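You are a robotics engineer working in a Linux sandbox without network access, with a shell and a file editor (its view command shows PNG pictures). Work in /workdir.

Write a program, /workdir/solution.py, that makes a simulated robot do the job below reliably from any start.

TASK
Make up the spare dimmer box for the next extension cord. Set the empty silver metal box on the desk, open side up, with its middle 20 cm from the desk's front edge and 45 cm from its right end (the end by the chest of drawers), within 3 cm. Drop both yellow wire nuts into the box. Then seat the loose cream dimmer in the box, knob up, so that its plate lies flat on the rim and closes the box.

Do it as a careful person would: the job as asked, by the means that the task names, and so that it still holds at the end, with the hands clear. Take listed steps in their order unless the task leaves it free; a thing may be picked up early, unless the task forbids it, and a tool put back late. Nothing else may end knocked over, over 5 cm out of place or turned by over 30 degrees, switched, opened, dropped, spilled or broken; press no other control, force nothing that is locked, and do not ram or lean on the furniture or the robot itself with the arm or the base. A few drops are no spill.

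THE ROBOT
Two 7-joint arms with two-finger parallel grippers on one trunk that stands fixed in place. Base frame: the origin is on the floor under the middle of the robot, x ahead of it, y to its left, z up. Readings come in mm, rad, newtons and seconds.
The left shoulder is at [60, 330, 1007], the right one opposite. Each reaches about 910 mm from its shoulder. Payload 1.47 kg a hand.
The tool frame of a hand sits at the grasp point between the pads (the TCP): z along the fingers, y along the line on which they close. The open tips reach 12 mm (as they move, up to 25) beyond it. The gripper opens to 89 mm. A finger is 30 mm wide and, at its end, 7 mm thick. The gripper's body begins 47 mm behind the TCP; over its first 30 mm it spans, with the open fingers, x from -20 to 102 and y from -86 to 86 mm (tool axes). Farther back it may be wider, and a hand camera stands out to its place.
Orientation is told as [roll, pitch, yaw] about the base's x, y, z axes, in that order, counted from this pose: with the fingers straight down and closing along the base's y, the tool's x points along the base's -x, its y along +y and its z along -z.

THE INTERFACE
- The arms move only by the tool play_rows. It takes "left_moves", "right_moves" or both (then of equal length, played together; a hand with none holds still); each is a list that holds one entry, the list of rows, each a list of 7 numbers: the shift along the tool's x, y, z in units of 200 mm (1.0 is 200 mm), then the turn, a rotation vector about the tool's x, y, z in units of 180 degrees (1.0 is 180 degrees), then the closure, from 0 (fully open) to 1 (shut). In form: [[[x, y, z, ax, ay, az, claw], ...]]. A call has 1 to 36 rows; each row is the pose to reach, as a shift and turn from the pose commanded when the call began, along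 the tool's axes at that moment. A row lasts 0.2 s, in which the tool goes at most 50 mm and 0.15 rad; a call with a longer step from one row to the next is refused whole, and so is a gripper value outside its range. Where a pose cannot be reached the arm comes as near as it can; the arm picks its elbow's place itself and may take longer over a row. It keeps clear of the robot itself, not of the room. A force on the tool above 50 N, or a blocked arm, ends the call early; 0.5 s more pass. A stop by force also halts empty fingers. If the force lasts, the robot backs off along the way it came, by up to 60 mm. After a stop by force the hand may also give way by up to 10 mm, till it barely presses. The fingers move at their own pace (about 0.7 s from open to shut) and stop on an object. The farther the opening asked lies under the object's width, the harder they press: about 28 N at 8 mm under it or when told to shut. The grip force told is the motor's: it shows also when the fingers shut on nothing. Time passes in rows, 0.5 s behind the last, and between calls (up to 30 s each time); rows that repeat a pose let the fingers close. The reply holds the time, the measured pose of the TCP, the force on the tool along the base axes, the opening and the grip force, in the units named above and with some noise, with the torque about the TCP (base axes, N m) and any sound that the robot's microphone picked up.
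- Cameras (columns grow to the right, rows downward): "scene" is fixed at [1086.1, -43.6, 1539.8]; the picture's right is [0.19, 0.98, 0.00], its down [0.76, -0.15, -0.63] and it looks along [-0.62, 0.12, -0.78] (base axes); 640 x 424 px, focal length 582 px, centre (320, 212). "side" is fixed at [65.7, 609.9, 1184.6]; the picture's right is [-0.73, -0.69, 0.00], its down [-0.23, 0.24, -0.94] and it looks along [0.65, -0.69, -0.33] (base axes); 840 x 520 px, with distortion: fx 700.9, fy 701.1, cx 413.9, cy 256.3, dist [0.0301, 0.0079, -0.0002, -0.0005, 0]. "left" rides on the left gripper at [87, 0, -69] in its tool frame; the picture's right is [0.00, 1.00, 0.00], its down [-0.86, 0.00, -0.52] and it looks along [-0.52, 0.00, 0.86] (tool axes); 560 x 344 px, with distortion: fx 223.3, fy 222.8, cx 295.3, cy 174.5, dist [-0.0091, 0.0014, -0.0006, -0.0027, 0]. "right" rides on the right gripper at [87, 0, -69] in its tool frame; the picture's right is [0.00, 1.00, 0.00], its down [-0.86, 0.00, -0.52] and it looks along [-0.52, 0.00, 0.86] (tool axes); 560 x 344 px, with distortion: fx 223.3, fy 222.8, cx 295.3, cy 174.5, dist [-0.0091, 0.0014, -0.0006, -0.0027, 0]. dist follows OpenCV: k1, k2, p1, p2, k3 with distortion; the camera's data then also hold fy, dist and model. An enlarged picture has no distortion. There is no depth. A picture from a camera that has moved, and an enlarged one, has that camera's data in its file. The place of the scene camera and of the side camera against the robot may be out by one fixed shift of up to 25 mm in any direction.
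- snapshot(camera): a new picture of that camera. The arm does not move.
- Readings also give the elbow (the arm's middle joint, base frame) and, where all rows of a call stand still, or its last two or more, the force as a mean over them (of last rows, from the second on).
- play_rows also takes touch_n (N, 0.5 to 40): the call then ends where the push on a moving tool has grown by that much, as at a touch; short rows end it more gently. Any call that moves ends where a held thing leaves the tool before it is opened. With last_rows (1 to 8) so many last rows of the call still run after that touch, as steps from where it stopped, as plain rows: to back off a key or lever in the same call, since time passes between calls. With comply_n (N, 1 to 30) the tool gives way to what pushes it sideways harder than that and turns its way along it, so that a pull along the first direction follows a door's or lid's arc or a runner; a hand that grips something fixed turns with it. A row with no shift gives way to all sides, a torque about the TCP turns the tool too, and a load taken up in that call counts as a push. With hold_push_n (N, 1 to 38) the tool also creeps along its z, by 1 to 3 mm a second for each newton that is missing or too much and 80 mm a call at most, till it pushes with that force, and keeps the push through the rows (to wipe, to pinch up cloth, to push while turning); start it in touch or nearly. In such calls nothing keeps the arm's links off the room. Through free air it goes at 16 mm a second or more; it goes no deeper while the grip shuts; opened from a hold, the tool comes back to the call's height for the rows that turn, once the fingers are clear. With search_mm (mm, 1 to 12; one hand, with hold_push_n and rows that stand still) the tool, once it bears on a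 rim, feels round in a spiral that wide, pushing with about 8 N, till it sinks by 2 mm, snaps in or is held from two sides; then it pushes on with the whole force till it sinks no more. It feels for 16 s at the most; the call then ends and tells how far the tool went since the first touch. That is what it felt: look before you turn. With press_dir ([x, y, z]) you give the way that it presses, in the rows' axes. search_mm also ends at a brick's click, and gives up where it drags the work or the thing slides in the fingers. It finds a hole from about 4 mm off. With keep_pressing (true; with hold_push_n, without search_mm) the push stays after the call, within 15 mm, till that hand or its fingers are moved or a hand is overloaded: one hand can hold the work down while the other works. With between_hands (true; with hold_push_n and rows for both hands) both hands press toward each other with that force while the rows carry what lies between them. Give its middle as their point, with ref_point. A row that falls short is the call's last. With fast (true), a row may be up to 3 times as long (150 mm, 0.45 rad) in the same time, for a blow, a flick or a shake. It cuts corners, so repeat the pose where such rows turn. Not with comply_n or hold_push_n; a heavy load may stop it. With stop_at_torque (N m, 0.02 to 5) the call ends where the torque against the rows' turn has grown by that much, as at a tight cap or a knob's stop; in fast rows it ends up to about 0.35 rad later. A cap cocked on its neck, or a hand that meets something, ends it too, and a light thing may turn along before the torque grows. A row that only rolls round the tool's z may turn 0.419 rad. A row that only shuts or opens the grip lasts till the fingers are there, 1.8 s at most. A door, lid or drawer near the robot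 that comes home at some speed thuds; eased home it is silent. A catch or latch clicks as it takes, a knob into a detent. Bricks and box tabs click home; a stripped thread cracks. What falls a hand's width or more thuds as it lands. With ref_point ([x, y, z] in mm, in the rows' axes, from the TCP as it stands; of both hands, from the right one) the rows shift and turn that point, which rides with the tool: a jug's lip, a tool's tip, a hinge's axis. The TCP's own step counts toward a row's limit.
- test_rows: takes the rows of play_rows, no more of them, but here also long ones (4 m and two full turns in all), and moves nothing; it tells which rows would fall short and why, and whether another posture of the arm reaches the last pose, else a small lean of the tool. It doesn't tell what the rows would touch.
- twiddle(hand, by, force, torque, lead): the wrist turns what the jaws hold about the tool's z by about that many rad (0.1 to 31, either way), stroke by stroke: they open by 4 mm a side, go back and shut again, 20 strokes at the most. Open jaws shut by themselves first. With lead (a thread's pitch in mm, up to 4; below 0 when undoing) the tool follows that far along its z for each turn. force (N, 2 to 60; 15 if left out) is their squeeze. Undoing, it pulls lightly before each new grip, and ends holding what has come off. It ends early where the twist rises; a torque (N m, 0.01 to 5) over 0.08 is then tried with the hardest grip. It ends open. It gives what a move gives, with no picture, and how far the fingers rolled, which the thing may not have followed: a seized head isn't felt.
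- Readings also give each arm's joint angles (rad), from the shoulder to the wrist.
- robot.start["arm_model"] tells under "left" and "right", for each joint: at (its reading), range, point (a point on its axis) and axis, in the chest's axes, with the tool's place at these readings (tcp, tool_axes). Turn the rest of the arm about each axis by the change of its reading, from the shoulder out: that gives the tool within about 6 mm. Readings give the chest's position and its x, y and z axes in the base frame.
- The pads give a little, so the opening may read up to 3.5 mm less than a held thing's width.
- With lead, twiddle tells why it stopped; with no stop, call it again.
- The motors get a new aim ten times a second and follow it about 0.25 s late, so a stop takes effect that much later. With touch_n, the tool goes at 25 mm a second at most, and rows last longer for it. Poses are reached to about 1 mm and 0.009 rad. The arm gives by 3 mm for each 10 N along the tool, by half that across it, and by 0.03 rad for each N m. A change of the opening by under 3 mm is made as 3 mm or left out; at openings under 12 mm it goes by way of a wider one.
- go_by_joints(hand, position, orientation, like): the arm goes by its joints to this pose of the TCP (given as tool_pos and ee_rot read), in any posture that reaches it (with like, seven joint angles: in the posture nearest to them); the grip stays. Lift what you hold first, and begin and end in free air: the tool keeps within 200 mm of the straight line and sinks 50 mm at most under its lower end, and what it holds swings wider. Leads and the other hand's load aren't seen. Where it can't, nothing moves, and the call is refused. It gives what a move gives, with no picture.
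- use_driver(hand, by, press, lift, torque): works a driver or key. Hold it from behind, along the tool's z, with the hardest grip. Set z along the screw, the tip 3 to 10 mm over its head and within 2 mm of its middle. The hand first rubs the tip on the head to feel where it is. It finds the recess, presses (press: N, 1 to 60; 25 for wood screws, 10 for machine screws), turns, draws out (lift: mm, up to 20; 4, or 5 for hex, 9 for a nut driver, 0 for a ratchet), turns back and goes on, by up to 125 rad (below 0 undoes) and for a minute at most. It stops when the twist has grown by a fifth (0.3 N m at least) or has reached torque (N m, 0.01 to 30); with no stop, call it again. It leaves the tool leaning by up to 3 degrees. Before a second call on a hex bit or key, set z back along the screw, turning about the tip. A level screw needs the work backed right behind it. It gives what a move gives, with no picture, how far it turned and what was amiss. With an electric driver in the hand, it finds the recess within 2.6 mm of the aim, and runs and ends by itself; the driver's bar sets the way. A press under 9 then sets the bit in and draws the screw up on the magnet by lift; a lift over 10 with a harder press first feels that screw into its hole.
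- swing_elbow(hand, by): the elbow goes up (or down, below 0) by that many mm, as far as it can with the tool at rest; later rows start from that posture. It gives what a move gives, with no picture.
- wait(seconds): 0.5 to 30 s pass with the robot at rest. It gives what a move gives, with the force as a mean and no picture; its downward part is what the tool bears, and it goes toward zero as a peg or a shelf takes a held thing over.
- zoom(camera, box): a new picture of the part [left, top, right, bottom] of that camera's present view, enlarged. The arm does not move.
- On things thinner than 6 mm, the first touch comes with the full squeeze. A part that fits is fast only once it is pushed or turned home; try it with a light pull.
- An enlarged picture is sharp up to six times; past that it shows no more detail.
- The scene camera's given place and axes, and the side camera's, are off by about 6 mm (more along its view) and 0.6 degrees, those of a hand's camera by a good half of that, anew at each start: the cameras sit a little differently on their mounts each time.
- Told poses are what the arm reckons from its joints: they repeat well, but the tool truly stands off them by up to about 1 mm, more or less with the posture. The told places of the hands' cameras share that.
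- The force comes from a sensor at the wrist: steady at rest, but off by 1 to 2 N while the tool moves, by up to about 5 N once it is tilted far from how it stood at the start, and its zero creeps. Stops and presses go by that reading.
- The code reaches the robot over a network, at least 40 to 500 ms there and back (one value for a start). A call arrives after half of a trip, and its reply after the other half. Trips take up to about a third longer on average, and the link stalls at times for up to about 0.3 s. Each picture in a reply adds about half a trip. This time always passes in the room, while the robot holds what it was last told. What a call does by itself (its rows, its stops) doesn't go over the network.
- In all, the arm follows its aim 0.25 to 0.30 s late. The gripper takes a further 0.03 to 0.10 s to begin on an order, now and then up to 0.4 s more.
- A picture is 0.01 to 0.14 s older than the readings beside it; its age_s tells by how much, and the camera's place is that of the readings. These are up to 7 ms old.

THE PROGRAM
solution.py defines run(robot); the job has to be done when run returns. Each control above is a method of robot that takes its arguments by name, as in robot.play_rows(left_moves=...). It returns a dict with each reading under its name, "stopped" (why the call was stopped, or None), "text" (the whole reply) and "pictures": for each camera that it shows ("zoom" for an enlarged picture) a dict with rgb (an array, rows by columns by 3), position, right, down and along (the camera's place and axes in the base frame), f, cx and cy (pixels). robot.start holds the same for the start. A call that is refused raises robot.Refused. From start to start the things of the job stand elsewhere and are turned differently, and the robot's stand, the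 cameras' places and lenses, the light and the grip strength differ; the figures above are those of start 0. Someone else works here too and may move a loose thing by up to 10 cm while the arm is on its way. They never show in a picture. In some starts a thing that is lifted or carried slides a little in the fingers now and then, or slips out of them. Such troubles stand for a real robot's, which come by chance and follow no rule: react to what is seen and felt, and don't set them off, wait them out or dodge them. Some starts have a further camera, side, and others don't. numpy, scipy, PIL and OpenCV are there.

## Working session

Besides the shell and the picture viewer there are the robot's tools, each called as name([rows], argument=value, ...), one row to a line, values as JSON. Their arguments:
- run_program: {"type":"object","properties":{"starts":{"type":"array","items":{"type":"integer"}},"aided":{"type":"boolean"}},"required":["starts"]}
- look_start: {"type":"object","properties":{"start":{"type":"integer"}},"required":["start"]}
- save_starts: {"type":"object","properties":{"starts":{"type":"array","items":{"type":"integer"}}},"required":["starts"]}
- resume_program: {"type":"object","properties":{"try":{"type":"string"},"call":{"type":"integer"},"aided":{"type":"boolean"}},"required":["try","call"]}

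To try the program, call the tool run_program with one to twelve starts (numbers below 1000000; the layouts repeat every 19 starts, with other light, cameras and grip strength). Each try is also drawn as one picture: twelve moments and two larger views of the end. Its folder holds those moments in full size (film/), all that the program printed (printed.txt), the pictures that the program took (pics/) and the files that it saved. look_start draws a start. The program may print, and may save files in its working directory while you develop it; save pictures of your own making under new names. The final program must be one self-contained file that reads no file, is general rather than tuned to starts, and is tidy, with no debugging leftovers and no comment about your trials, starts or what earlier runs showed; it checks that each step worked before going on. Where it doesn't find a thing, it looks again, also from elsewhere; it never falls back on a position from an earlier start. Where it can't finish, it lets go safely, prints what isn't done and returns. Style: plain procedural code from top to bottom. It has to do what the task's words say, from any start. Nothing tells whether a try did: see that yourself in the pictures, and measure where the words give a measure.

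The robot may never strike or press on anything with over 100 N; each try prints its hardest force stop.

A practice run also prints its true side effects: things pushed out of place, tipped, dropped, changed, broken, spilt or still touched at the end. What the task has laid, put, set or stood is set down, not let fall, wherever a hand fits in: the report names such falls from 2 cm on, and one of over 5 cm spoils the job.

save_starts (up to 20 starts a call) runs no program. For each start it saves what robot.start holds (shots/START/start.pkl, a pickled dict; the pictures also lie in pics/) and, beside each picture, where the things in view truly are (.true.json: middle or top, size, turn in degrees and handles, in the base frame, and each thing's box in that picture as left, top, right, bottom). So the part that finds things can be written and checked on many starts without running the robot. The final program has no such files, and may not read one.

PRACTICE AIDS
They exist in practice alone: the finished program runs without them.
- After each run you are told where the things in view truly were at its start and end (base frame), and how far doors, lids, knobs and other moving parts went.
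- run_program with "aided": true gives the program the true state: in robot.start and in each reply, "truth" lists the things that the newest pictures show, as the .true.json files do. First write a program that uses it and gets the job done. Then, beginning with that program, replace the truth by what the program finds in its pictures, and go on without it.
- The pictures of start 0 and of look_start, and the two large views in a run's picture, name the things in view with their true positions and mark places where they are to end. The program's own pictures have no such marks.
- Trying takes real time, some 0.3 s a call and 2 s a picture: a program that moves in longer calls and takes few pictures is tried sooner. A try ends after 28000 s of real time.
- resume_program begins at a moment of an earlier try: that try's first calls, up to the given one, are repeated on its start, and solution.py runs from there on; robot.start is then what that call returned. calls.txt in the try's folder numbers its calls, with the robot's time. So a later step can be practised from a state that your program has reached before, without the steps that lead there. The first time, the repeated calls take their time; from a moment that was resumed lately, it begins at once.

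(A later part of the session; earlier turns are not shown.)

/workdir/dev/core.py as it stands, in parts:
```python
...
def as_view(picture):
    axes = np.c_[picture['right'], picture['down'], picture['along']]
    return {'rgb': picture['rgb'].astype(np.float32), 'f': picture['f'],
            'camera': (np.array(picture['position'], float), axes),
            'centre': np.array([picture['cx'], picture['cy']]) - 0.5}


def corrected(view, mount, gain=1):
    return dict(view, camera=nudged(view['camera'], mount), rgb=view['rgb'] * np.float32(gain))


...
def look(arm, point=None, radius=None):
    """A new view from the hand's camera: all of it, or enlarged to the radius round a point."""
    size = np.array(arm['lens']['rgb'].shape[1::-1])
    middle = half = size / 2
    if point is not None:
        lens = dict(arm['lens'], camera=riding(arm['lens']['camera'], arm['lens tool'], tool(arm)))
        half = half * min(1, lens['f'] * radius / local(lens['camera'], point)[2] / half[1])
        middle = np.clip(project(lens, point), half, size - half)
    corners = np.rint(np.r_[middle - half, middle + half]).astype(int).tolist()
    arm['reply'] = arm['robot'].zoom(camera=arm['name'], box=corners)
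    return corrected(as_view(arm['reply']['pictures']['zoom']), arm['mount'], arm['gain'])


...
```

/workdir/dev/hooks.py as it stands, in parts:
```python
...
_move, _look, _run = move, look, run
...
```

```bash
cd /workdir && sed -n 330,640p dev/core.py
```

```text
def wood_starts(view, lines):
    """The point on each line, a row of points, at which its first stretch of wood begins."""
    total = np.cumsum(is_wood(blurred(sample(view, lines), 0.8)) > 0.35, axis=1)
    stretch = total[:, 10:] - total[:, :-10] == 10
    return lines[np.arange(len(lines)), stretch.argmax(1)][stretch.any(1) & ~stretch[:, 0]]


def desk_in(view):
    """The desk's frame, or None if the view doesn't show its front edge and right end."""
    lines = grid(level([0, 0], DESK), np.arange(300, 660, 2), np.arange(-380, 160, 6))
    front = wood_starts(view, lines.transpose(1, 0, 2))
    if len(front) < 30:
        return None
    slope, x = siegelslopes(front[:, 0], front[:, 1])
    edge = level([x, 0], DESK, -np.arctan(slope))
    end = local(edge, wood_starts(view, grid(edge, np.arange(10, 130, 4), np.arange(-720, -220, 2))))[:, 1]
    if np.sum(np.abs(local(edge, front)[:, 0]) < 4) < 30 or len(end) < 12:
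        return None
    if np.mean(np.abs(end - np.median(end)) < 5) < 0.6:
        return None
    return shifted(edge, [0, np.median(end), 0])


def find_desk(arm, view):
    desk = desk_in(view)
    for xy in ([440, -330], [540, -230], [400, -250]):
        if desk is None:
            hover(arm, xy, 440, tilt=0.5)
            desk = desk_in(look(arm))
    if desk is None:
        raise GiveUp("the desk's edges were not found")
    return desk


# ---------------------------------------------------------------- Measuring rectangles

def spot(view, desk, colour, half, z, middle, span):
    """The rough frame of a rectangle of this colour and size near the middle, or None."""
    area = grid(level(middle, z), np.arange(-span[0], span[0], 2), np.arange(-span[1], span[1], 2))
    mask = colour(blurred(sample(view, area), 0.7)) * on_desk(desk, area)
    around = grid(level([0, 0], 0), np.arange(-80, 81, 2), np.arange(-80, 81, 2))
    best, frame = 0.42, None
    for yaw in np.radians(np.arange(-90, 90, 3)):
        out = outside(level([0, 0], 0, yaw), half, around)
        within, border = out < 0, (out > 1) & (out < 9)
        score = cv2.filter2D(mask, -1, within / within.sum() - border / border.sum(),
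                             borderType=cv2.BORDER_CONSTANT)
        if score.max() > best:
            best, frame = score.max(), level(area.reshape(-1, 3)[score.argmax()], z, yaw)
    return frame


def outline(half, beyond=-np.inf):
    """Points along a rectangle's sides, from x = beyond on, and their outward normals."""
    along = np.linspace(-0.9, 0.9, 25)
    normals = np.repeat([[1, 0, 0], [-1, 0, 0], [0, 1, 0], [0, -1, 0]], len(along), axis=0)
    points = (normals + normals[:, [1, 0, 2]] * np.tile(along, 4)[:, None]) * [*half, 0]
    return points[points[:, 0] > beyond], normals[points[:, 0] > beyond]


def edge_profiles(view, frame, points, normals, light, offsets, blur):
    """How steeply the light falls outward at these offsets from each point: plain and relative."""
    lines = points[:, None] + normals[:, None] * offsets[:, None]
    strips = [sample(view, frame[0] + (lines + normals[:, None, [1, 0, 2]] * aside) @ frame[1].T)
              for aside in np.linspace(-1.2, 1.2, 5)]
    seen, spacing = light(np.mean(strips, axis=0)), offsets[1] - offsets[0]
    fall = -gaussian_filter1d(seen, blur / spacing, order=1, mode='nearest') / spacing
    return fall, fall / (gaussian_filter1d(seen, blur / spacing, mode='nearest') + 15)


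def edge_misfit(nudge, frame, eye, edges, points, normals, stiffness):
    frame = nudged(frame, nudge)
    eye, edges = local(frame, eye), local(frame, edges)
    hits = eye + (edges - eye) * eye[2] / (eye[2] - edges[:, 2:])
    return np.r_[((hits - points) * normals).sum(1), 0.02 * nudge[2], stiffness * nudge[3:5]]


def fit_edges(view, frame, points, normals, light, widths, may_tilt):
    """Snap an outline to the edges near it. Returns its frame and the share of its worst side that fits."""
    for width in widths:
        offsets = np.arange(-width, width, 0.05)
        fall, contrast = edge_profiles(view, frame, points, normals, light, offsets, 0.2 + 0.05 * width)
        edges = frame[0] + (points + normals * offsets[fall.argmax(1), None]) @ frame[1].T
        best = least_squares(edge_misfit, np.zeros(6), loss='soft_l1', f_scale=0.15, max_nfev=60,
                             args=(frame, view['camera'][0], edges, points, normals, 0.02 if may_tilt else 50))
        frame = nudged(frame, best.x)
    fits = (np.abs(best.fun[:-3]) < 0.6) & (contrast.max(1) > 0.1)
    return frame, min(fits[(normals == side).all(1)].mean() for side in np.unique(normals, axis=0))


def fit_box(view, box, beyond=-np.inf):
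    """The box's exact frame, if its rim shows within some mm of the given one."""
    points, normals = outline(BOX, beyond)
    offsets = np.arange(-14, 14, 0.25)
    contrast = edge_profiles(view, box, points, normals, steel_light, offsets, 0.6)[1]
    contrast = cv2.dilate(np.clip(contrast, 0, 0.2), np.ones((1, 5)))
    steps = np.arange(-6, 6.1, 0.75)
    nudges = np.array([[x, y, 0, 0, 0, 0.8 * turn] for x, y, turn in product(steps, repeat=3)])
    outward = nudges @ np.c_[normals, np.cross(points, normals) / 50].T
    support = contrast[np.arange(len(points)), np.searchsorted(offsets, outward)].sum(1)
    box, share = fit_edges(view, nudged(box, nudges[support.argmax()]), points, normals, steel_light, [1.5], False)
    return box if share > 0.35 and abs(box[0][2] - RIM) < 8 else None


def fit_plate(view, dimmer, may_tilt=True):
    """The dimmer's exact frame, if its plate shows within a centimetre of the given one."""
    dimmer, share = fit_edges(view, dimmer, *outline(PLATE), cream_light, [12, 8, 4, 1.5], may_tilt)
    return dimmer if share > (0.55 if may_tilt else 0.25) else None


def clamp_in(view, box):
    """How much the clamp's strap stands out beyond the box's +x end, and where it is."""
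    area = grid(level(box[0], DESK + 35, yaw_of(box)), np.arange(56, 84, 0.5), np.arange(-26, 26, 0.5))
    strap = np.zeros((21, 73), bool)
    strap[:13, 6:-6] = True
    shape = (strap / strap.sum() - ~strap / (~strap).sum()).astype(np.float32)
    rgb = sample(view, area)
    score = cv2.matchTemplate(steel_light(rgb) * is_steel(rgb), shape, cv2.TM_CCORR)
    i, j = np.unravel_index(score.argmax(), score.shape)
    return score[i, j], area[i + 6, j + 36]


def lead_contrast(view, dimmer):
    """How clearly two thin dark leads run out from the plate's -x end."""
    area = grid(shifted(dimmer, [0, 0, -20]), -np.arange(66, 118, 0.5), np.arange(-45, 45, 0.5))
    light = blurred(np.log(sample(view, area)[..., 0] + 8), 1.2)
    dark = np.clip(np.minimum(np.roll(light, 6, 1), np.roll(light, -6, 1)) - light, -0.3, 0.6)
    rows = np.arange(len(dark))
    lines = np.rint([first + slope * rows for first in range(6, 40) for slope in np.arange(-0.1, 0.21, 0.02)])
    return sum(dark[rows, 90 + side * lines.astype(int)].mean(1).max() for side in (-1, 1))


# ---------------------------------------------------------------- Seeing wire nuts

def yellow_blobs(view, threshold):
    """The yellow things that the view shows whole: (frame along their length, width, length)."""
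    mask = (yellowness(blurred(view['rgb'], 0.9)) > threshold).astype(np.uint8)
    _, labels, stats, _ = cv2.connectedComponentsWithStats(mask)
    cut = {0, *labels[0], *labels[-1], *labels[:, 0], *labels[:, -1]}
    blobs = []
    for label in np.flatnonzero(stats[:, cv2.CC_STAT_AREA] >= 8):
        if label not in cut:
            points = unproject(view, np.argwhere(labels == label)[:, ::-1], DESK + 8)
            spread, ways = np.linalg.eigh(np.cov(points[:, :2].T))
            frame = level(points.mean(0), DESK + 8, np.arctan2(ways[1, 1], ways[0, 1]))
            blobs.append((frame, *4 * np.sqrt(np.abs(spread))))
    return blobs


def nut_near(view, place, radius):
    """The nut nearest to the place in a close view, as (frame, whether it lies), or None."""
    nuts = [(frame, length > 1.5 * width) for frame, width, length in yellow_blobs(view, 0.115)
            if 6.5 < width < 17 and length < 34 and apart(frame[0], place) < radius]
    return min(nuts, key=lambda nut: apart(nut[0][0], place), default=None)


def nuts_in_box(view, box):
    area = grid(raised(box, -30), np.arange(-53, 53, 0.5), np.arange(-31, 31, 0.5))
    mask = (yellowness(blurred(sample(view, area), 1.2)) > 0.06).astype(np.uint8)
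    cores = cv2.erode(mask, cv2.getStructuringElement(cv2.MORPH_ELLIPSE, (9, 9)))
    areas = cv2.connectedComponentsWithStats(cores)[2][1:, cv2.CC_STAT_AREA] / 4
    return int(np.sum((areas > 4) & (areas < 300)) + np.sum((areas > 105) & (areas < 300)))


# ---------------------------------------------------------------- Finding things

def surveys(arms, desk, side):
    """Views of the desk from one high place after another, beginning on this side."""
    for depth, height in ((70, 460), (140, 340)):
        for y in side * np.array([280, -280, 60, -60, 460, -460]):
            arm = arm_for(arms, y)
            hover(arm, [desk[0][0] + depth, y], height, tilt=0.5)
            yield look(arm)


def inspect_box(arm, desk, place):
    """Measure the box from straight above. Returns (arm, box, view), or None if it isn't there."""
    for _ in range(3):
        hover(arm, place, 210)
        view = look(arm, level(place, RIM)[0], 92)
        box = spot(view, desk, is_steel, BOX, RIM, place, (130, 150))
        if box is None:
            return None
        if apart(box[0], place) < 12:
            box = fit_box(view, box)
            return box and (arm, max(box, turned(box, np.pi), key=lambda way: clamp_in(view, way)[0]), view)
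        place = box[0]
    return None


def find_box(arms, desk, arm, place):
    found = None if place is None else inspect_box(arm, desk, place)
    if found:
        return found
    for view in surveys(arms, desk, arm['side']):
        box = spot(view, desk, is_steel, BOX, RIM, view['camera'][0], (330, 400))
        found = box and inspect_box(arm_for(arms, box[0][1]), desk, box[0])
        if found:
            return found
    raise GiveUp('no metal box was found standing open side up')


def inspect_nut(arm, place):
    """Measure a nut from straight above. Returns (arm, nut, whether it lies, view), or None."""
    for _ in range(3):
        hover(arm, place, 200, gap=32)
        view = look(arm, place, 60)
        found = nut_near(view, place, 50)
        if found is None:
            return None
        if apart(found[0][0], place) < 15:
            return arm, *found, view
        place = found[0][0]
    return None


def find_loose_nut(arms, desk, side, box):
    for view in surveys(arms, desk, side):
        places = [frame[0] for frame, width, length in yellow_blobs(view, 0.115)
                  if 5 < width < 22 and length < 45 and on_desk(desk, frame[0], -8)
                  and outside(box, BOX, frame[0]) > 2]
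        for place in sorted(places, key=lambda place: apart(place, view['camera'][0])):
            found = inspect_nut(arm_for(arms, place[1]), place)
            if found and outside(box, BOX, found[1][0]) > 2:
                return found
    return None


def inspect_dimmer(arm, desk, place):
    """Measure the dimmer's plate from straight above. Returns (dimmer, view), or None."""
    for _ in range(3):
        hover(arm, place, 230)
        view = look(arm, place, 135)
        dimmer = spot(view, desk, is_cream, PLATE, place[2], place, (150, 180))
        if dimmer is None:
            return None
        if apart(dimmer[0], place) < 20:
            exact = fit_plate(view, dimmer)
            if exact is None or exact[1][2, 2] > np.cos(0.06):
                exact = fit_plate(view, dimmer, may_tilt=False) or exact
            return exact and (exact, view)
        place = dimmer[0]
    return None


def find_dimmer(arms, desk):
    for view in surveys(arms, desk, -1):
        dimmer = spot(view, desk, is_cream, PLATE, PLATE_ON_DESK, view['camera'][0], (330, 450))
        if dimmer:
            arm = arm_for(arms, dimmer[0][1])
            found = inspect_dimmer(arm, desk, dimmer[0])
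            if found:
                dimmer, view = found
                return arm, max(dimmer, turned(dimmer, np.pi), key=lambda way: lead_contrast(view, way))
    raise GiveUp('no loose dimmer was found lying knob up')


# ---------------------------------------------------------------- Gripping and carrying

def approach(arm, thing, depth, leans):
    """Open the hand above the thing in the first (yaw, tilt, roll) within reach. Returns that grip or None."""
    grips = [tool_on(turned(thing, *lean), depth) for lean in leans]
    for grip in [grip for grip in grips if reachable(arm, raised(grip, 55))][:3]:
        if move(arm, raised(grip, 55), gap=OPEN):
            return grip
    return None


def close_on(arm, grip):
    """Go down round the box or the plate and squeeze it. True if it is held."""
    move(arm, grip, gap=82, step=5, touch_n=5)
    if np.linalg.norm(tool(arm)[0] - grip[0]) < 7:
        move(arm, gap=55)
        if 63 < arm['reply'][arm['name'] + '_opening'] < 71.5:
            return True
    let_go(arm)
    return False


def carry(arm, end, lift):
    """Lift what the hand holds and set it down with the tool at the end frame."""
    above = raised(end, lift)
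    move(arm, raised(tool(arm), max(0, above[0][2] - tool(arm)[0][2])), above, step=22)
    set_down(arm, tool(arm)[0][2] - end[0][2])


# ---------------------------------------------------------------- The box

def in_place(box, goal):
    return apart(box[0], goal[0]) < 10 and abs(wrapped(yaw_of(box) - yaw_of(goal))) < 0.12


def move_box(arm, box, goal):
    leans = [(0, tilt, roll) for roll in (0, 0.15, -0.15) for tilt in (0.22, 0.35, 0.1, 0, -0.12)]
    grip = approach(arm, box, 10, leans)
    now = grip and fit_box(look(arm), box)
    if now and close_on(arm, riding(grip, box, now)):
        carry(arm, riding(grip, box, goal), 32)
        return goal[0]
    return box[0]


# ---------------------------------------------------------------- The wire nuts

def fingertips_on(frame, tilt):
    return tool_on(turned(frame, 0, tilt), -25.5)


def nut_grip(arm, desk, box, nut, lying, view):
```

```bash
cd /workdir && sed -n 640,1000p dev/core.py; echo ------; cat dev/hooks.py
```

```text
def nut_grip(arm, desk, box, nut, lying, view):
    """The grip on a nut that is within reach and leaves the fingers most room."""
    near = grid(level(nut[0], PLATE_ON_DESK), np.arange(-48, 49, 3), np.arange(-48, 49, 3))
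    plate = cv2.erode(is_cream(sample(view, near)), np.ones((3, 3))) > 0.5
    taken = (plate & on_desk(desk, near, 6)) | (outside(shifted(box, [8, 0, 0]), BOX + [8, 0], near) < 0)
    for other, width, _ in yellow_blobs(view, 0.115):
        if width > 5 and apart(other[0], nut[0]) > 8:
            taken |= outside(other, [3, 3], near) < 0
    yaws = [yaw_of(nut), wrapped(yaw_of(nut) + np.pi)] if lying else np.linspace(-2.4, 2.4, 17)
    tilts = (0.03, 0.25, 0.4) if lying else (0.25, 0.4, 0.55)
    choices = []
    for yaw, aside, tilt in product(yaws, (0, 8, -8), tilts):
        height = 15 * np.sin(tilt) + (-2 if lying else 3.5)
        tips = shifted(level(nut[0], DESK + height, yaw), [aside, 0, 0])
        room = outside(shifted(tips, [-5, 0, 0]), [21, 32], near[taken]).min(initial=5)
        grip = fingertips_on(tips, tilt)
        cost = abs(yaw) + abs(aside) / 4 + 8 * tilt - room + 100 * (not reachable(arm, raised(grip, 45)))
        choices.append((cost, grip))
    return min(choices, key=lambda choice: choice[0])[1]


def pick_nut(arm, nut, lying, grip):
    """True once the fingers hold the nut."""
    if not move(arm, raised(grip, 45)) or nut_near(look(arm, nut[0], 40), nut[0], 6) is None:
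        return False
    move(arm, raised(grip, 8), step=5, touch_n=4)
    move(arm, grip, step=2, touch_n=3)
    if tool(arm)[0][2] < grip[0][2] + 5:
        if arm['reply']['stopped']:
            move(arm, raised(tool(arm), 1))
        move(arm, gap=0)
        if holding(arm):
            return True
    let_go(arm, 32)
    return False


def free_place_in(box, view):
    """A place for a nut on the box's floor, between the tabs and away from the other nut."""
    others = [frame[0] for frame, width, _ in yellow_blobs(view, 0.06)
              if 6 < width < 20 and outside(box, BOX, frame[0]) < 0]
    places = [shifted(box, [x, 0, -28]) for x in (22, 0, -10)]
    return max(places, key=lambda place: min([19] + [apart(place[0], other) for other in others]))


def drop_nut(arm, box, place):
    """Carry the nut into the box and let it go just above the floor; put it back if the box has gone."""
    start = tool(arm)
    tilt = 0.25 if reachable(arm, fingertips_on(place, 0.25)) else 0.38
    move(arm, raised(start, 45), fingertips_on(shifted(box, [-5, 0, 21]), tilt), step=28)
    now = fit_box(look(arm), box, beyond=5)
    if not holding(arm):
        return
    if now is None:
        move(arm, raised(start, 45), step=28)
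        set_down(arm, 45, 32)
        return
    release = fingertips_on(riding(place, box, now), tilt)
    above = shifted(release, [0, 0, -52])
    move(arm, above)
    move(arm, release, step=5, touch_n=4)
    move(arm, gap=20)
    move(arm, above, step=20)


def both_nuts_show(arm, box):
    """Look into the box from its sides too, in case a tab hides a nut."""
    for aside in ([0, 25, 0], [0, -25, 0], [-30, 0, 0], [30, 0, 0]):
        hover(arm, shifted(box, aside)[0], 190)
        if nuts_in_box(look(arm, box[0], 80), box) >= 2:
            return True
    return False


# ---------------------------------------------------------------- The dimmer

def pick_dimmer(arm, dimmer, grip):
    """Grip the plate across its width. Returns where it was just then, or None if it isn't held."""
    now = fit_plate(look(arm), dimmer, may_tilt=False)
    return now if now and close_on(arm, riding(grip, dimmer, now)) else None


def bring_nearer(arm, dimmer):
    """Shift and turn a dimmer that the hand can't take the right way round where it lies."""
    leans = [(yaw, tilt, roll) for roll in (0, 0.15, -0.15) for yaw in (np.pi, 0) for tilt in (0.22, 0.35, 0)]
    grip = approach(arm, dimmer, -10, leans)
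    if grip is None:
        raise GiveUp('the dimmer is out of reach')
    if pick_dimmer(arm, dimmer, grip):
        shoulder = np.array([60, 330 * arm['side'], 0])
        place = shoulder + (dimmer[0] - shoulder) * min(1, 630 / apart(dimmer[0], shoulder))
        carry(arm, riding(grip, dimmer, level(place, PLATE_ON_DESK, 0.75 * yaw_of(dimmer))), 35)


def tuck_frames(box):
    return [shifted(turned(shifted(box, [x, 0, z]), 0, np.radians(tilt)), -LEAD_ROOT) for x, z, tilt in TUCK]


def held_plate(arm, hold):
    """Measure the plate in the hand, where it may have slid. A hold is (tool frame, dimmer frame)."""
    view = look(arm)
    expected = riding(hold[1], hold[0], tool(arm))
    return tool(arm), fit_plate(view, expected) or expected


def lower_onto_rim(arm, hold, box):
    """Lower the plate till it lies on the rim. A finger that lands on the rim is tried a little aside."""
    for aside in (0, 0.7, -0.7, 1.4, -1.4, 0):
        hold = held_plate(arm, hold)
        x, _, height = local(box, hold[1][0])
        if not holding(arm) or (height < PLATE_OVER_RIM + 2.5 and abs(x) < 1.5):
            break
        move(arm, riding(*hold, shifted(box, [0, aside, min(height + 3, 20)])), step=5, touch_n=6)
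        move(arm, riding(*hold, shifted(box, [0, aside, 0])), step=1.5, touch_n=4)
    let_go(arm)


def put_dimmer_in(arm, hold, box):
    """Carry the dimmer over, curl its leads into the box and set it on the rim; put it back if the box has gone."""
    start = hold[0]
    beside = shifted(box, [-10, 110 * np.sign(local(box, hold[1][0])[1]), 24])
    move(arm, raised(start, 42), riding(*hold, beside), step=22)
    hold = held_plate(arm, hold)
    if holding(arm):
        move(arm, riding(*hold, raised(beside, 12)), riding(*hold, shifted(box, [-35, 0, 36])), step=22)
    now = fit_box(look(arm), box, beyond=30)
    if holding(arm) and now is None:
        move(arm, raised(start, 54), step=22)
        set_down(arm, 54)
    elif holding(arm) and move(arm, *[riding(*hold, frame) for frame in tuck_frames(now)], step=12):
        lower_onto_rim(arm, hold, now)
    else:
        set_down(arm, 120)


def leads_stick_out(view, bare, box):
    """Whether something dark lies round the box that its bare view doesn't show."""
    area = grid(raised(box, -25), np.arange(-88, 76, 0.5), np.arange(-60, 60, 0.5))
    ring = (outside(box, BOX * 1.2, area) > 4) & (sample(bare, area)[..., 0] > 45)
    change = np.log(blurred(sample(view, area)[..., 0] + 8, 1.5) / blurred(sample(bare, area)[..., 0] + 8, 1.5))
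    thin_and_dark = cv2.morphologyEx(change, cv2.MORPH_BLACKHAT, np.ones((13, 13))) > 0.3
    return np.sum(thin_and_dark & ring) / 4 > 20


def settle_dimmer(arm, box, bare):
    """Check the plate from above and regrip it where it is a little off. True once it closes the box."""
    for regrips_left in (3, 2, 1, 0):
        hover(arm, box[0], 210)
        view = look(arm, box[0], 92)
        dimmer = fit_plate(view, raised(box, PLATE_OVER_RIM))
        if dimmer is None or leads_stick_out(view, bare, box):
            return False
        now = box[0] + clamp_in(view, box)[1] - clamp_in(bare, box)[1], box[1]
        corners = local(now, grid(dimmer, [-PLATE[0], PLATE[0]], [-PLATE[1], PLATE[1]]))
        if np.abs(np.abs(corners[..., :2]) - PLATE).max() < 2.2 and corners[..., 2].max() < PLATE_OVER_RIM + 3:
            return True
        if not regrips_left:
            return False
        squared = shifted(now, local(now, dimmer[0]) * [1, 0, 1])
        grip = approach(arm, squared, -7, [(0, 0.22, 0), (0, 0.35, 0)])
        if grip is None or not close_on(arm, grip):
            return False
        move(arm, raised(tool(arm), 4))
        lower_onto_rim(arm, (grip, squared), now)


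def take_dimmer_off(arm, desk, box, place):
    """If the dimmer lies on the box, draw its leads out and set it back on the desk at the place."""
    for _ in range(3):
        found = inspect_dimmer(arm, desk, raised(box, 10)[0])
        if found is None or found[0][0][2] < PLATE_ON_DESK + 5:
            return
        dimmer = max(found[0], turned(found[0], np.pi), key=lambda way: way[1][:, 0] @ box[1][:, 0])
        grip = approach(arm, dimmer, -10, [(0, tilt, 0) for tilt in (0.22, 0.35, 0.5, 0.65)])
        if grip and pick_dimmer(arm, dimmer, grip):
            way = [riding(grip, dimmer, frame) for frame in tuck_frames(box)[4::-1]]
            if move(arm, raised(tool(arm), 20), *way, step=12):
                move(arm, riding(grip, dimmer, shifted(box, [-35, 0, 45])), step=22)
            if holding(arm):
                carry(arm, riding(grip, dimmer, level(place, PLATE_ON_DESK)), 45)
            else:
                let_go(arm)


def seat_dimmer(arms, desk, box):
    """One go at seating the dimmer. Returns the arm that was used and whether the box is closed."""
    arm, dimmer = find_dimmer(arms, desk)
    found = inspect_box(arm, desk, box[0])
    if found is None:
        return arm, False
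    _, box, bare = found
    grip = approach(arm, dimmer, -7, [(0, 0.22, 0), (0, 0.35, 0)])
    if grip is None:
        bring_nearer(arm, dimmer)
        return arm, False
    dimmer = pick_dimmer(arm, dimmer, grip)
    if dimmer is None:
        return arm, False
    put_dimmer_in(arm, (tool(arm), dimmer), box)
    if settle_dimmer(arm, box, bare):
        return arm, True
    take_dimmer_off(arm, desk, box, dimmer[0])
    return arm, False


# ---------------------------------------------------------------- The job

def make_up_box(arms, todo):
    """Look into the box, do the first step that isn't done, and so on. Keeps the to-do list up to date."""
    left, right = arms
    desk = find_desk(right, calibrate(right))
    calibrate(left)
    goal = shifted(desk, GOAL)
    arm, place, nuts_picked = left, None, 0
    for _ in range(24):
        arm, box, view = find_box(arms, desk, arm, place)
        place = box[0]
        if not in_place(box, goal):
            todo[:] = STEPS
            place = move_box(arm, box, goal)
            continue
        if min(nuts_picked, nuts_in_box(view, box)) < 2:
            todo[:] = STEPS[1:]
            found = find_loose_nut(arms, desk, arm['side'], box)
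            if found:
                arm, nut, lying, nut_view = found
                if pick_nut(arm, nut, lying, nut_grip(arm, desk, box, nut, lying, nut_view)):
                    nuts_picked += 1
                    drop_nut(arm, box, free_place_in(box, view))
                continue
            if not both_nuts_show(arm_for(arms, place[1]), box):
                raise GiveUp('a wire nut is missing')
        todo[:] = STEPS[2:]
        arm, closed = seat_dimmer(arms, desk, box)
        if closed:
            todo.clear()
            return
    raise GiveUp('too many attempts failed')


def withdraw(arm):
    """Set down whatever the hand still holds and take it clear of the desk."""
    if holding(arm) or tool(arm)[0][2] < DESK + 90:
        set_down(arm, tool(arm)[0][2] - DESK - 25, min(OPEN, arm['gap'] + 32))
    park(arm)


def run(robot):
    arms = []
    for name, side in (('left', 1), ('right', -1)):
        arm = {'robot': robot, 'name': name, 'side': side, 'reply': robot.start, 'gap': OPEN,
               'mount': np.zeros(6), 'gain': 1, 'lens': as_view(robot.start['pictures'][name])}
        arm['lens tool'] = tool(arm)
        arms.append(arm)
    todo = list(STEPS)
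    try:
        make_up_box(arms, todo)
        print('Done: the box is in its place, with both wire nuts in it and the dimmer seated.')
    except (GiveUp, robot.Refused) as reason:
        print(f"Stopped, as {reason}. Not done: {'; '.join(todo)}.")
    for arm in arms:
        withdraw(arm)
------

# ======================= dev hooks
import pickle as _pk, functools as _ft, sys as _sys, time as _time, traceback as _tb
np.set_printoptions(suppress=True, linewidth=220, precision=2)
_OUT = open('log.txt', 'w'); _LOG = []; _ARMS = {}
def _pr(*a): print(*a, file=_OUT, flush=True)
def _f(x):
    if isinstance(x, tuple) and len(x) == 2 and isinstance(x[1], np.ndarray) and x[1].shape == (3, 3):
        return f"<{x[0].round(1)} {np.degrees(Rot.from_matrix(x[1]).as_euler('xyz')).round(1)}>"
    if isinstance(x, dict): return x.get('name', 'view')
    if isinstance(x, (tuple, list)): return '(' + ', '.join(map(_f, x)) + ')'
    if isinstance(x, (float, np.floating)): return f'{x:.2f}'
    return str(x)
def _wrap(name):
    f = globals()[name]
    def g(*a, **k):
        r = f(*a, **k); _pr('  =', name, _f(r)); return r
    globals()[name] = g
for _n in 'desk_in spot fit_edges clamp_in lead_contrast nut_near nuts_in_box close_on pick_nut leads_stick_out settle_dimmer take_dimmer_off bring_nearer both_nuts_show in_place'.split(): _wrap(_n)
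_move, _look, _run = move, look, run
def move(arm, *fr, **k):
    ok = _move(arm, *fr, **k); r = arm['reply']; h = arm['name']; _ARMS[h] = arm
    ex = [(x[:25], str(r[x])[:160]) for x in r if x not in arm['robot'].start and 'mean' not in x and 'allow' not in x and 'stopped' not in x]
    _pr(_sys._getframe(1).f_code.co_name, h[0], 'OK' if ok else 'NOT', 't', r['t'], coordinates(arm, tool(arm)), 'e', (tool(arm)[0] - fr[-1][0]).round(1) if fr else '', 'F', r[h + '_force'], r[h + '_ft_torque'] if r['stopped'] else '', 'o', r[h + '_opening'], (r['stopped'] or '')[-70:], ex or '')
    return ok
def look(arm, *a):
    v = _look(arm, *a); tag = _sys._getframe(1).f_code.co_name; T = arm['reply'].get('truth') or []
    _LOG.append(dict(tag=tag, hand=arm['name'], pic=arm['reply']['pictures']['zoom'], mount=arm['mount'], gain=arm['gain'], truth=T, tool=tool(arm)))
    _pr(' LOOK', len(_LOG) - 1, tag, [(t['name'][:3], [int(c) for c in t['centre']], int(t['yaw']), t['tilt']) for t in T if t['name'] in ('galvanized metal box', 'cream dimmer', 'yellow wire nut')])
    return v
def run(robot):
    try:
        _run(robot)
    except Exception:
        _pr(_tb.format_exc()); raise
    finally:
        _pr('MOUNT', [(h, a['mount']) for h, a in _ARMS.items()], 'cpu', _time.process_time())
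        _pk.dump(_LOG, open('log.pkl', 'wb'))
```

```bash
cd /workdir && python - <<'E'
s=open('dev/core.py').read()
s=s.replace("""    arm['reply'] = arm['robot'].zoom(camera=arm['name'], box=corners)
    return corrected(as_view(arm['reply']['pictures']['zoom']), arm['mount'], arm['gain'])
""","""    picture = arm['robot'].zoom(camera=arm['name'], box=corners)['pictures']['zoom']
    return corrected(as_view(picture), arm['mount'], arm['gain'])
""")
open('dev/core.py','w').write(s)
h=open('dev/hooks.py').read()
h=h.replace("T = arm['reply'].get('truth') or []","T = _Z[0].get('truth') or []").replace("pic=arm['reply']['pictures']['zoom']","pic=_Z[0]['pictures']['zoom']")
h=h.replace("""def run(robot):
    try:
        _run(robot)""","""_Z = [None]
class _Proxy:
    def __init__(s, r): s._r = r
    def __getattr__(s, n): return getattr(s._r, n)
    def zoom(s, **k):
        _Z[0] = s._r.zoom(**k); return _Z[0]
def run(robot):
    try:
        _run(_Proxy(robot))""")
open('dev/hooks.py','w').write(h)
E
cat dev/core.py dev/hooks.py > solution.py; python -c "import solution"; rm -f log.txt; ls runs
```

```text
002_start0
003_start0
004_start0
005_start0
006_start0
007_start0
009_start1
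009_start5
009_start7
009_start9
010_start12
010_start14
010_start18
010_start2
010_start3
010_start5
010_start6
010_start7
011_start0
012_start0
012_start11
012_start4
012_start8
```

run_program(starts=[0], aided=true)

```text
start 0: the program ran to its end; ended at 155 s after 93 calls; force stops 0; side effects: none; picture: runs/013_start0/film.png
truly, at the start (base frame, mm): galvanized metal box middle [682.0, 225.0, 780.0], turned -90.0 degrees; desk front strip top [600.0, 450.0, 760.0], turned -90.0 degrees; yellow wire nut middle [677.0, 327.0, 769.0], turned -146.0 degrees; yellow wire nut middle [467.0, -262.0, 769.0], turned 0.0 degrees; cream dimmer middle [652.0, -223.0, 773.0], turned -171.0 degrees; clamp strap middle [682.0, 166.0, 785.0], slid to 0.1 (shut 2.0, open 0.0); cream dimmer knob middle [652.0, -223.0, 794.0], turned to 0.0 degrees (shut 0.0, open 300.0); spare dimmer lead middle [722.0, -201.0, 762.0]; spare dimmer lead middle [725.0, -222.0, 762.0]
truly, at the end (base frame, mm): galvanized metal box middle [667.0, 29.0, 780.0], turned 0.0 degrees; desk front strip top [600.0, 450.0, 760.0], turned -90.0 degrees; yellow wire nut middle [681.0, 29.0, 772.0], turned -141.0 degrees; yellow wire nut middle [659.0, 30.0, 772.0], turned -1.0 degrees; cream dimmer middle [660.0, 29.0, 794.0], turned 0.0 degrees; second plate screw middle [618.0, 29.0, 806.0], turned to 0.0 degrees (shut 1080.0, open 0.0); cream dimmer knob middle [660.0, 29.0, 815.0], turned to 0.0 degrees (shut 0.0, open 300.0); spare dimmer lead middle [629.0, 49.0, 772.0]
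truly, parts that move: clamp strap slides from 2 (shut) to 0 (open) mm: 0.1 at the start, 0.1 to 0.1 on the way, 0.1 at the end; cream dimmer knob turns from 0 (shut) to 300 (open) degrees: 0 at the start, 0 to 0 on the way, 0 at the end; first plate screw turns from 1080 (shut) to 0 (open) degrees: -0 at the start, -0 to -0 on the way, -0 at the end; second plate screw turns from 1080 (shut) to 0 (open) degrees: -0 at the start, -0 to -0 on the way, 0 at the end; near clamp screw turns from 720 (shut) to 0 (open) degrees: -0 at the start, -0 to -0 on the way, 0 at the end; far clamp screw turns from 720 (shut) to 0 (open) degrees: -0 at the start, -0 to -0 on the way, 0 at the end; wire stripper handle turns from 0 (shut) to 18 (open) degrees: 0 at the start, 0 to 0 on the way, 0 at the end; spinner wheel turns from 0 (shut) to 360 (open) degrees: -0 at the start, -0 to -0 on the way, -0 at the end
Done: the box is in its place, with both wire nuts in it and the dimmer seated.
```

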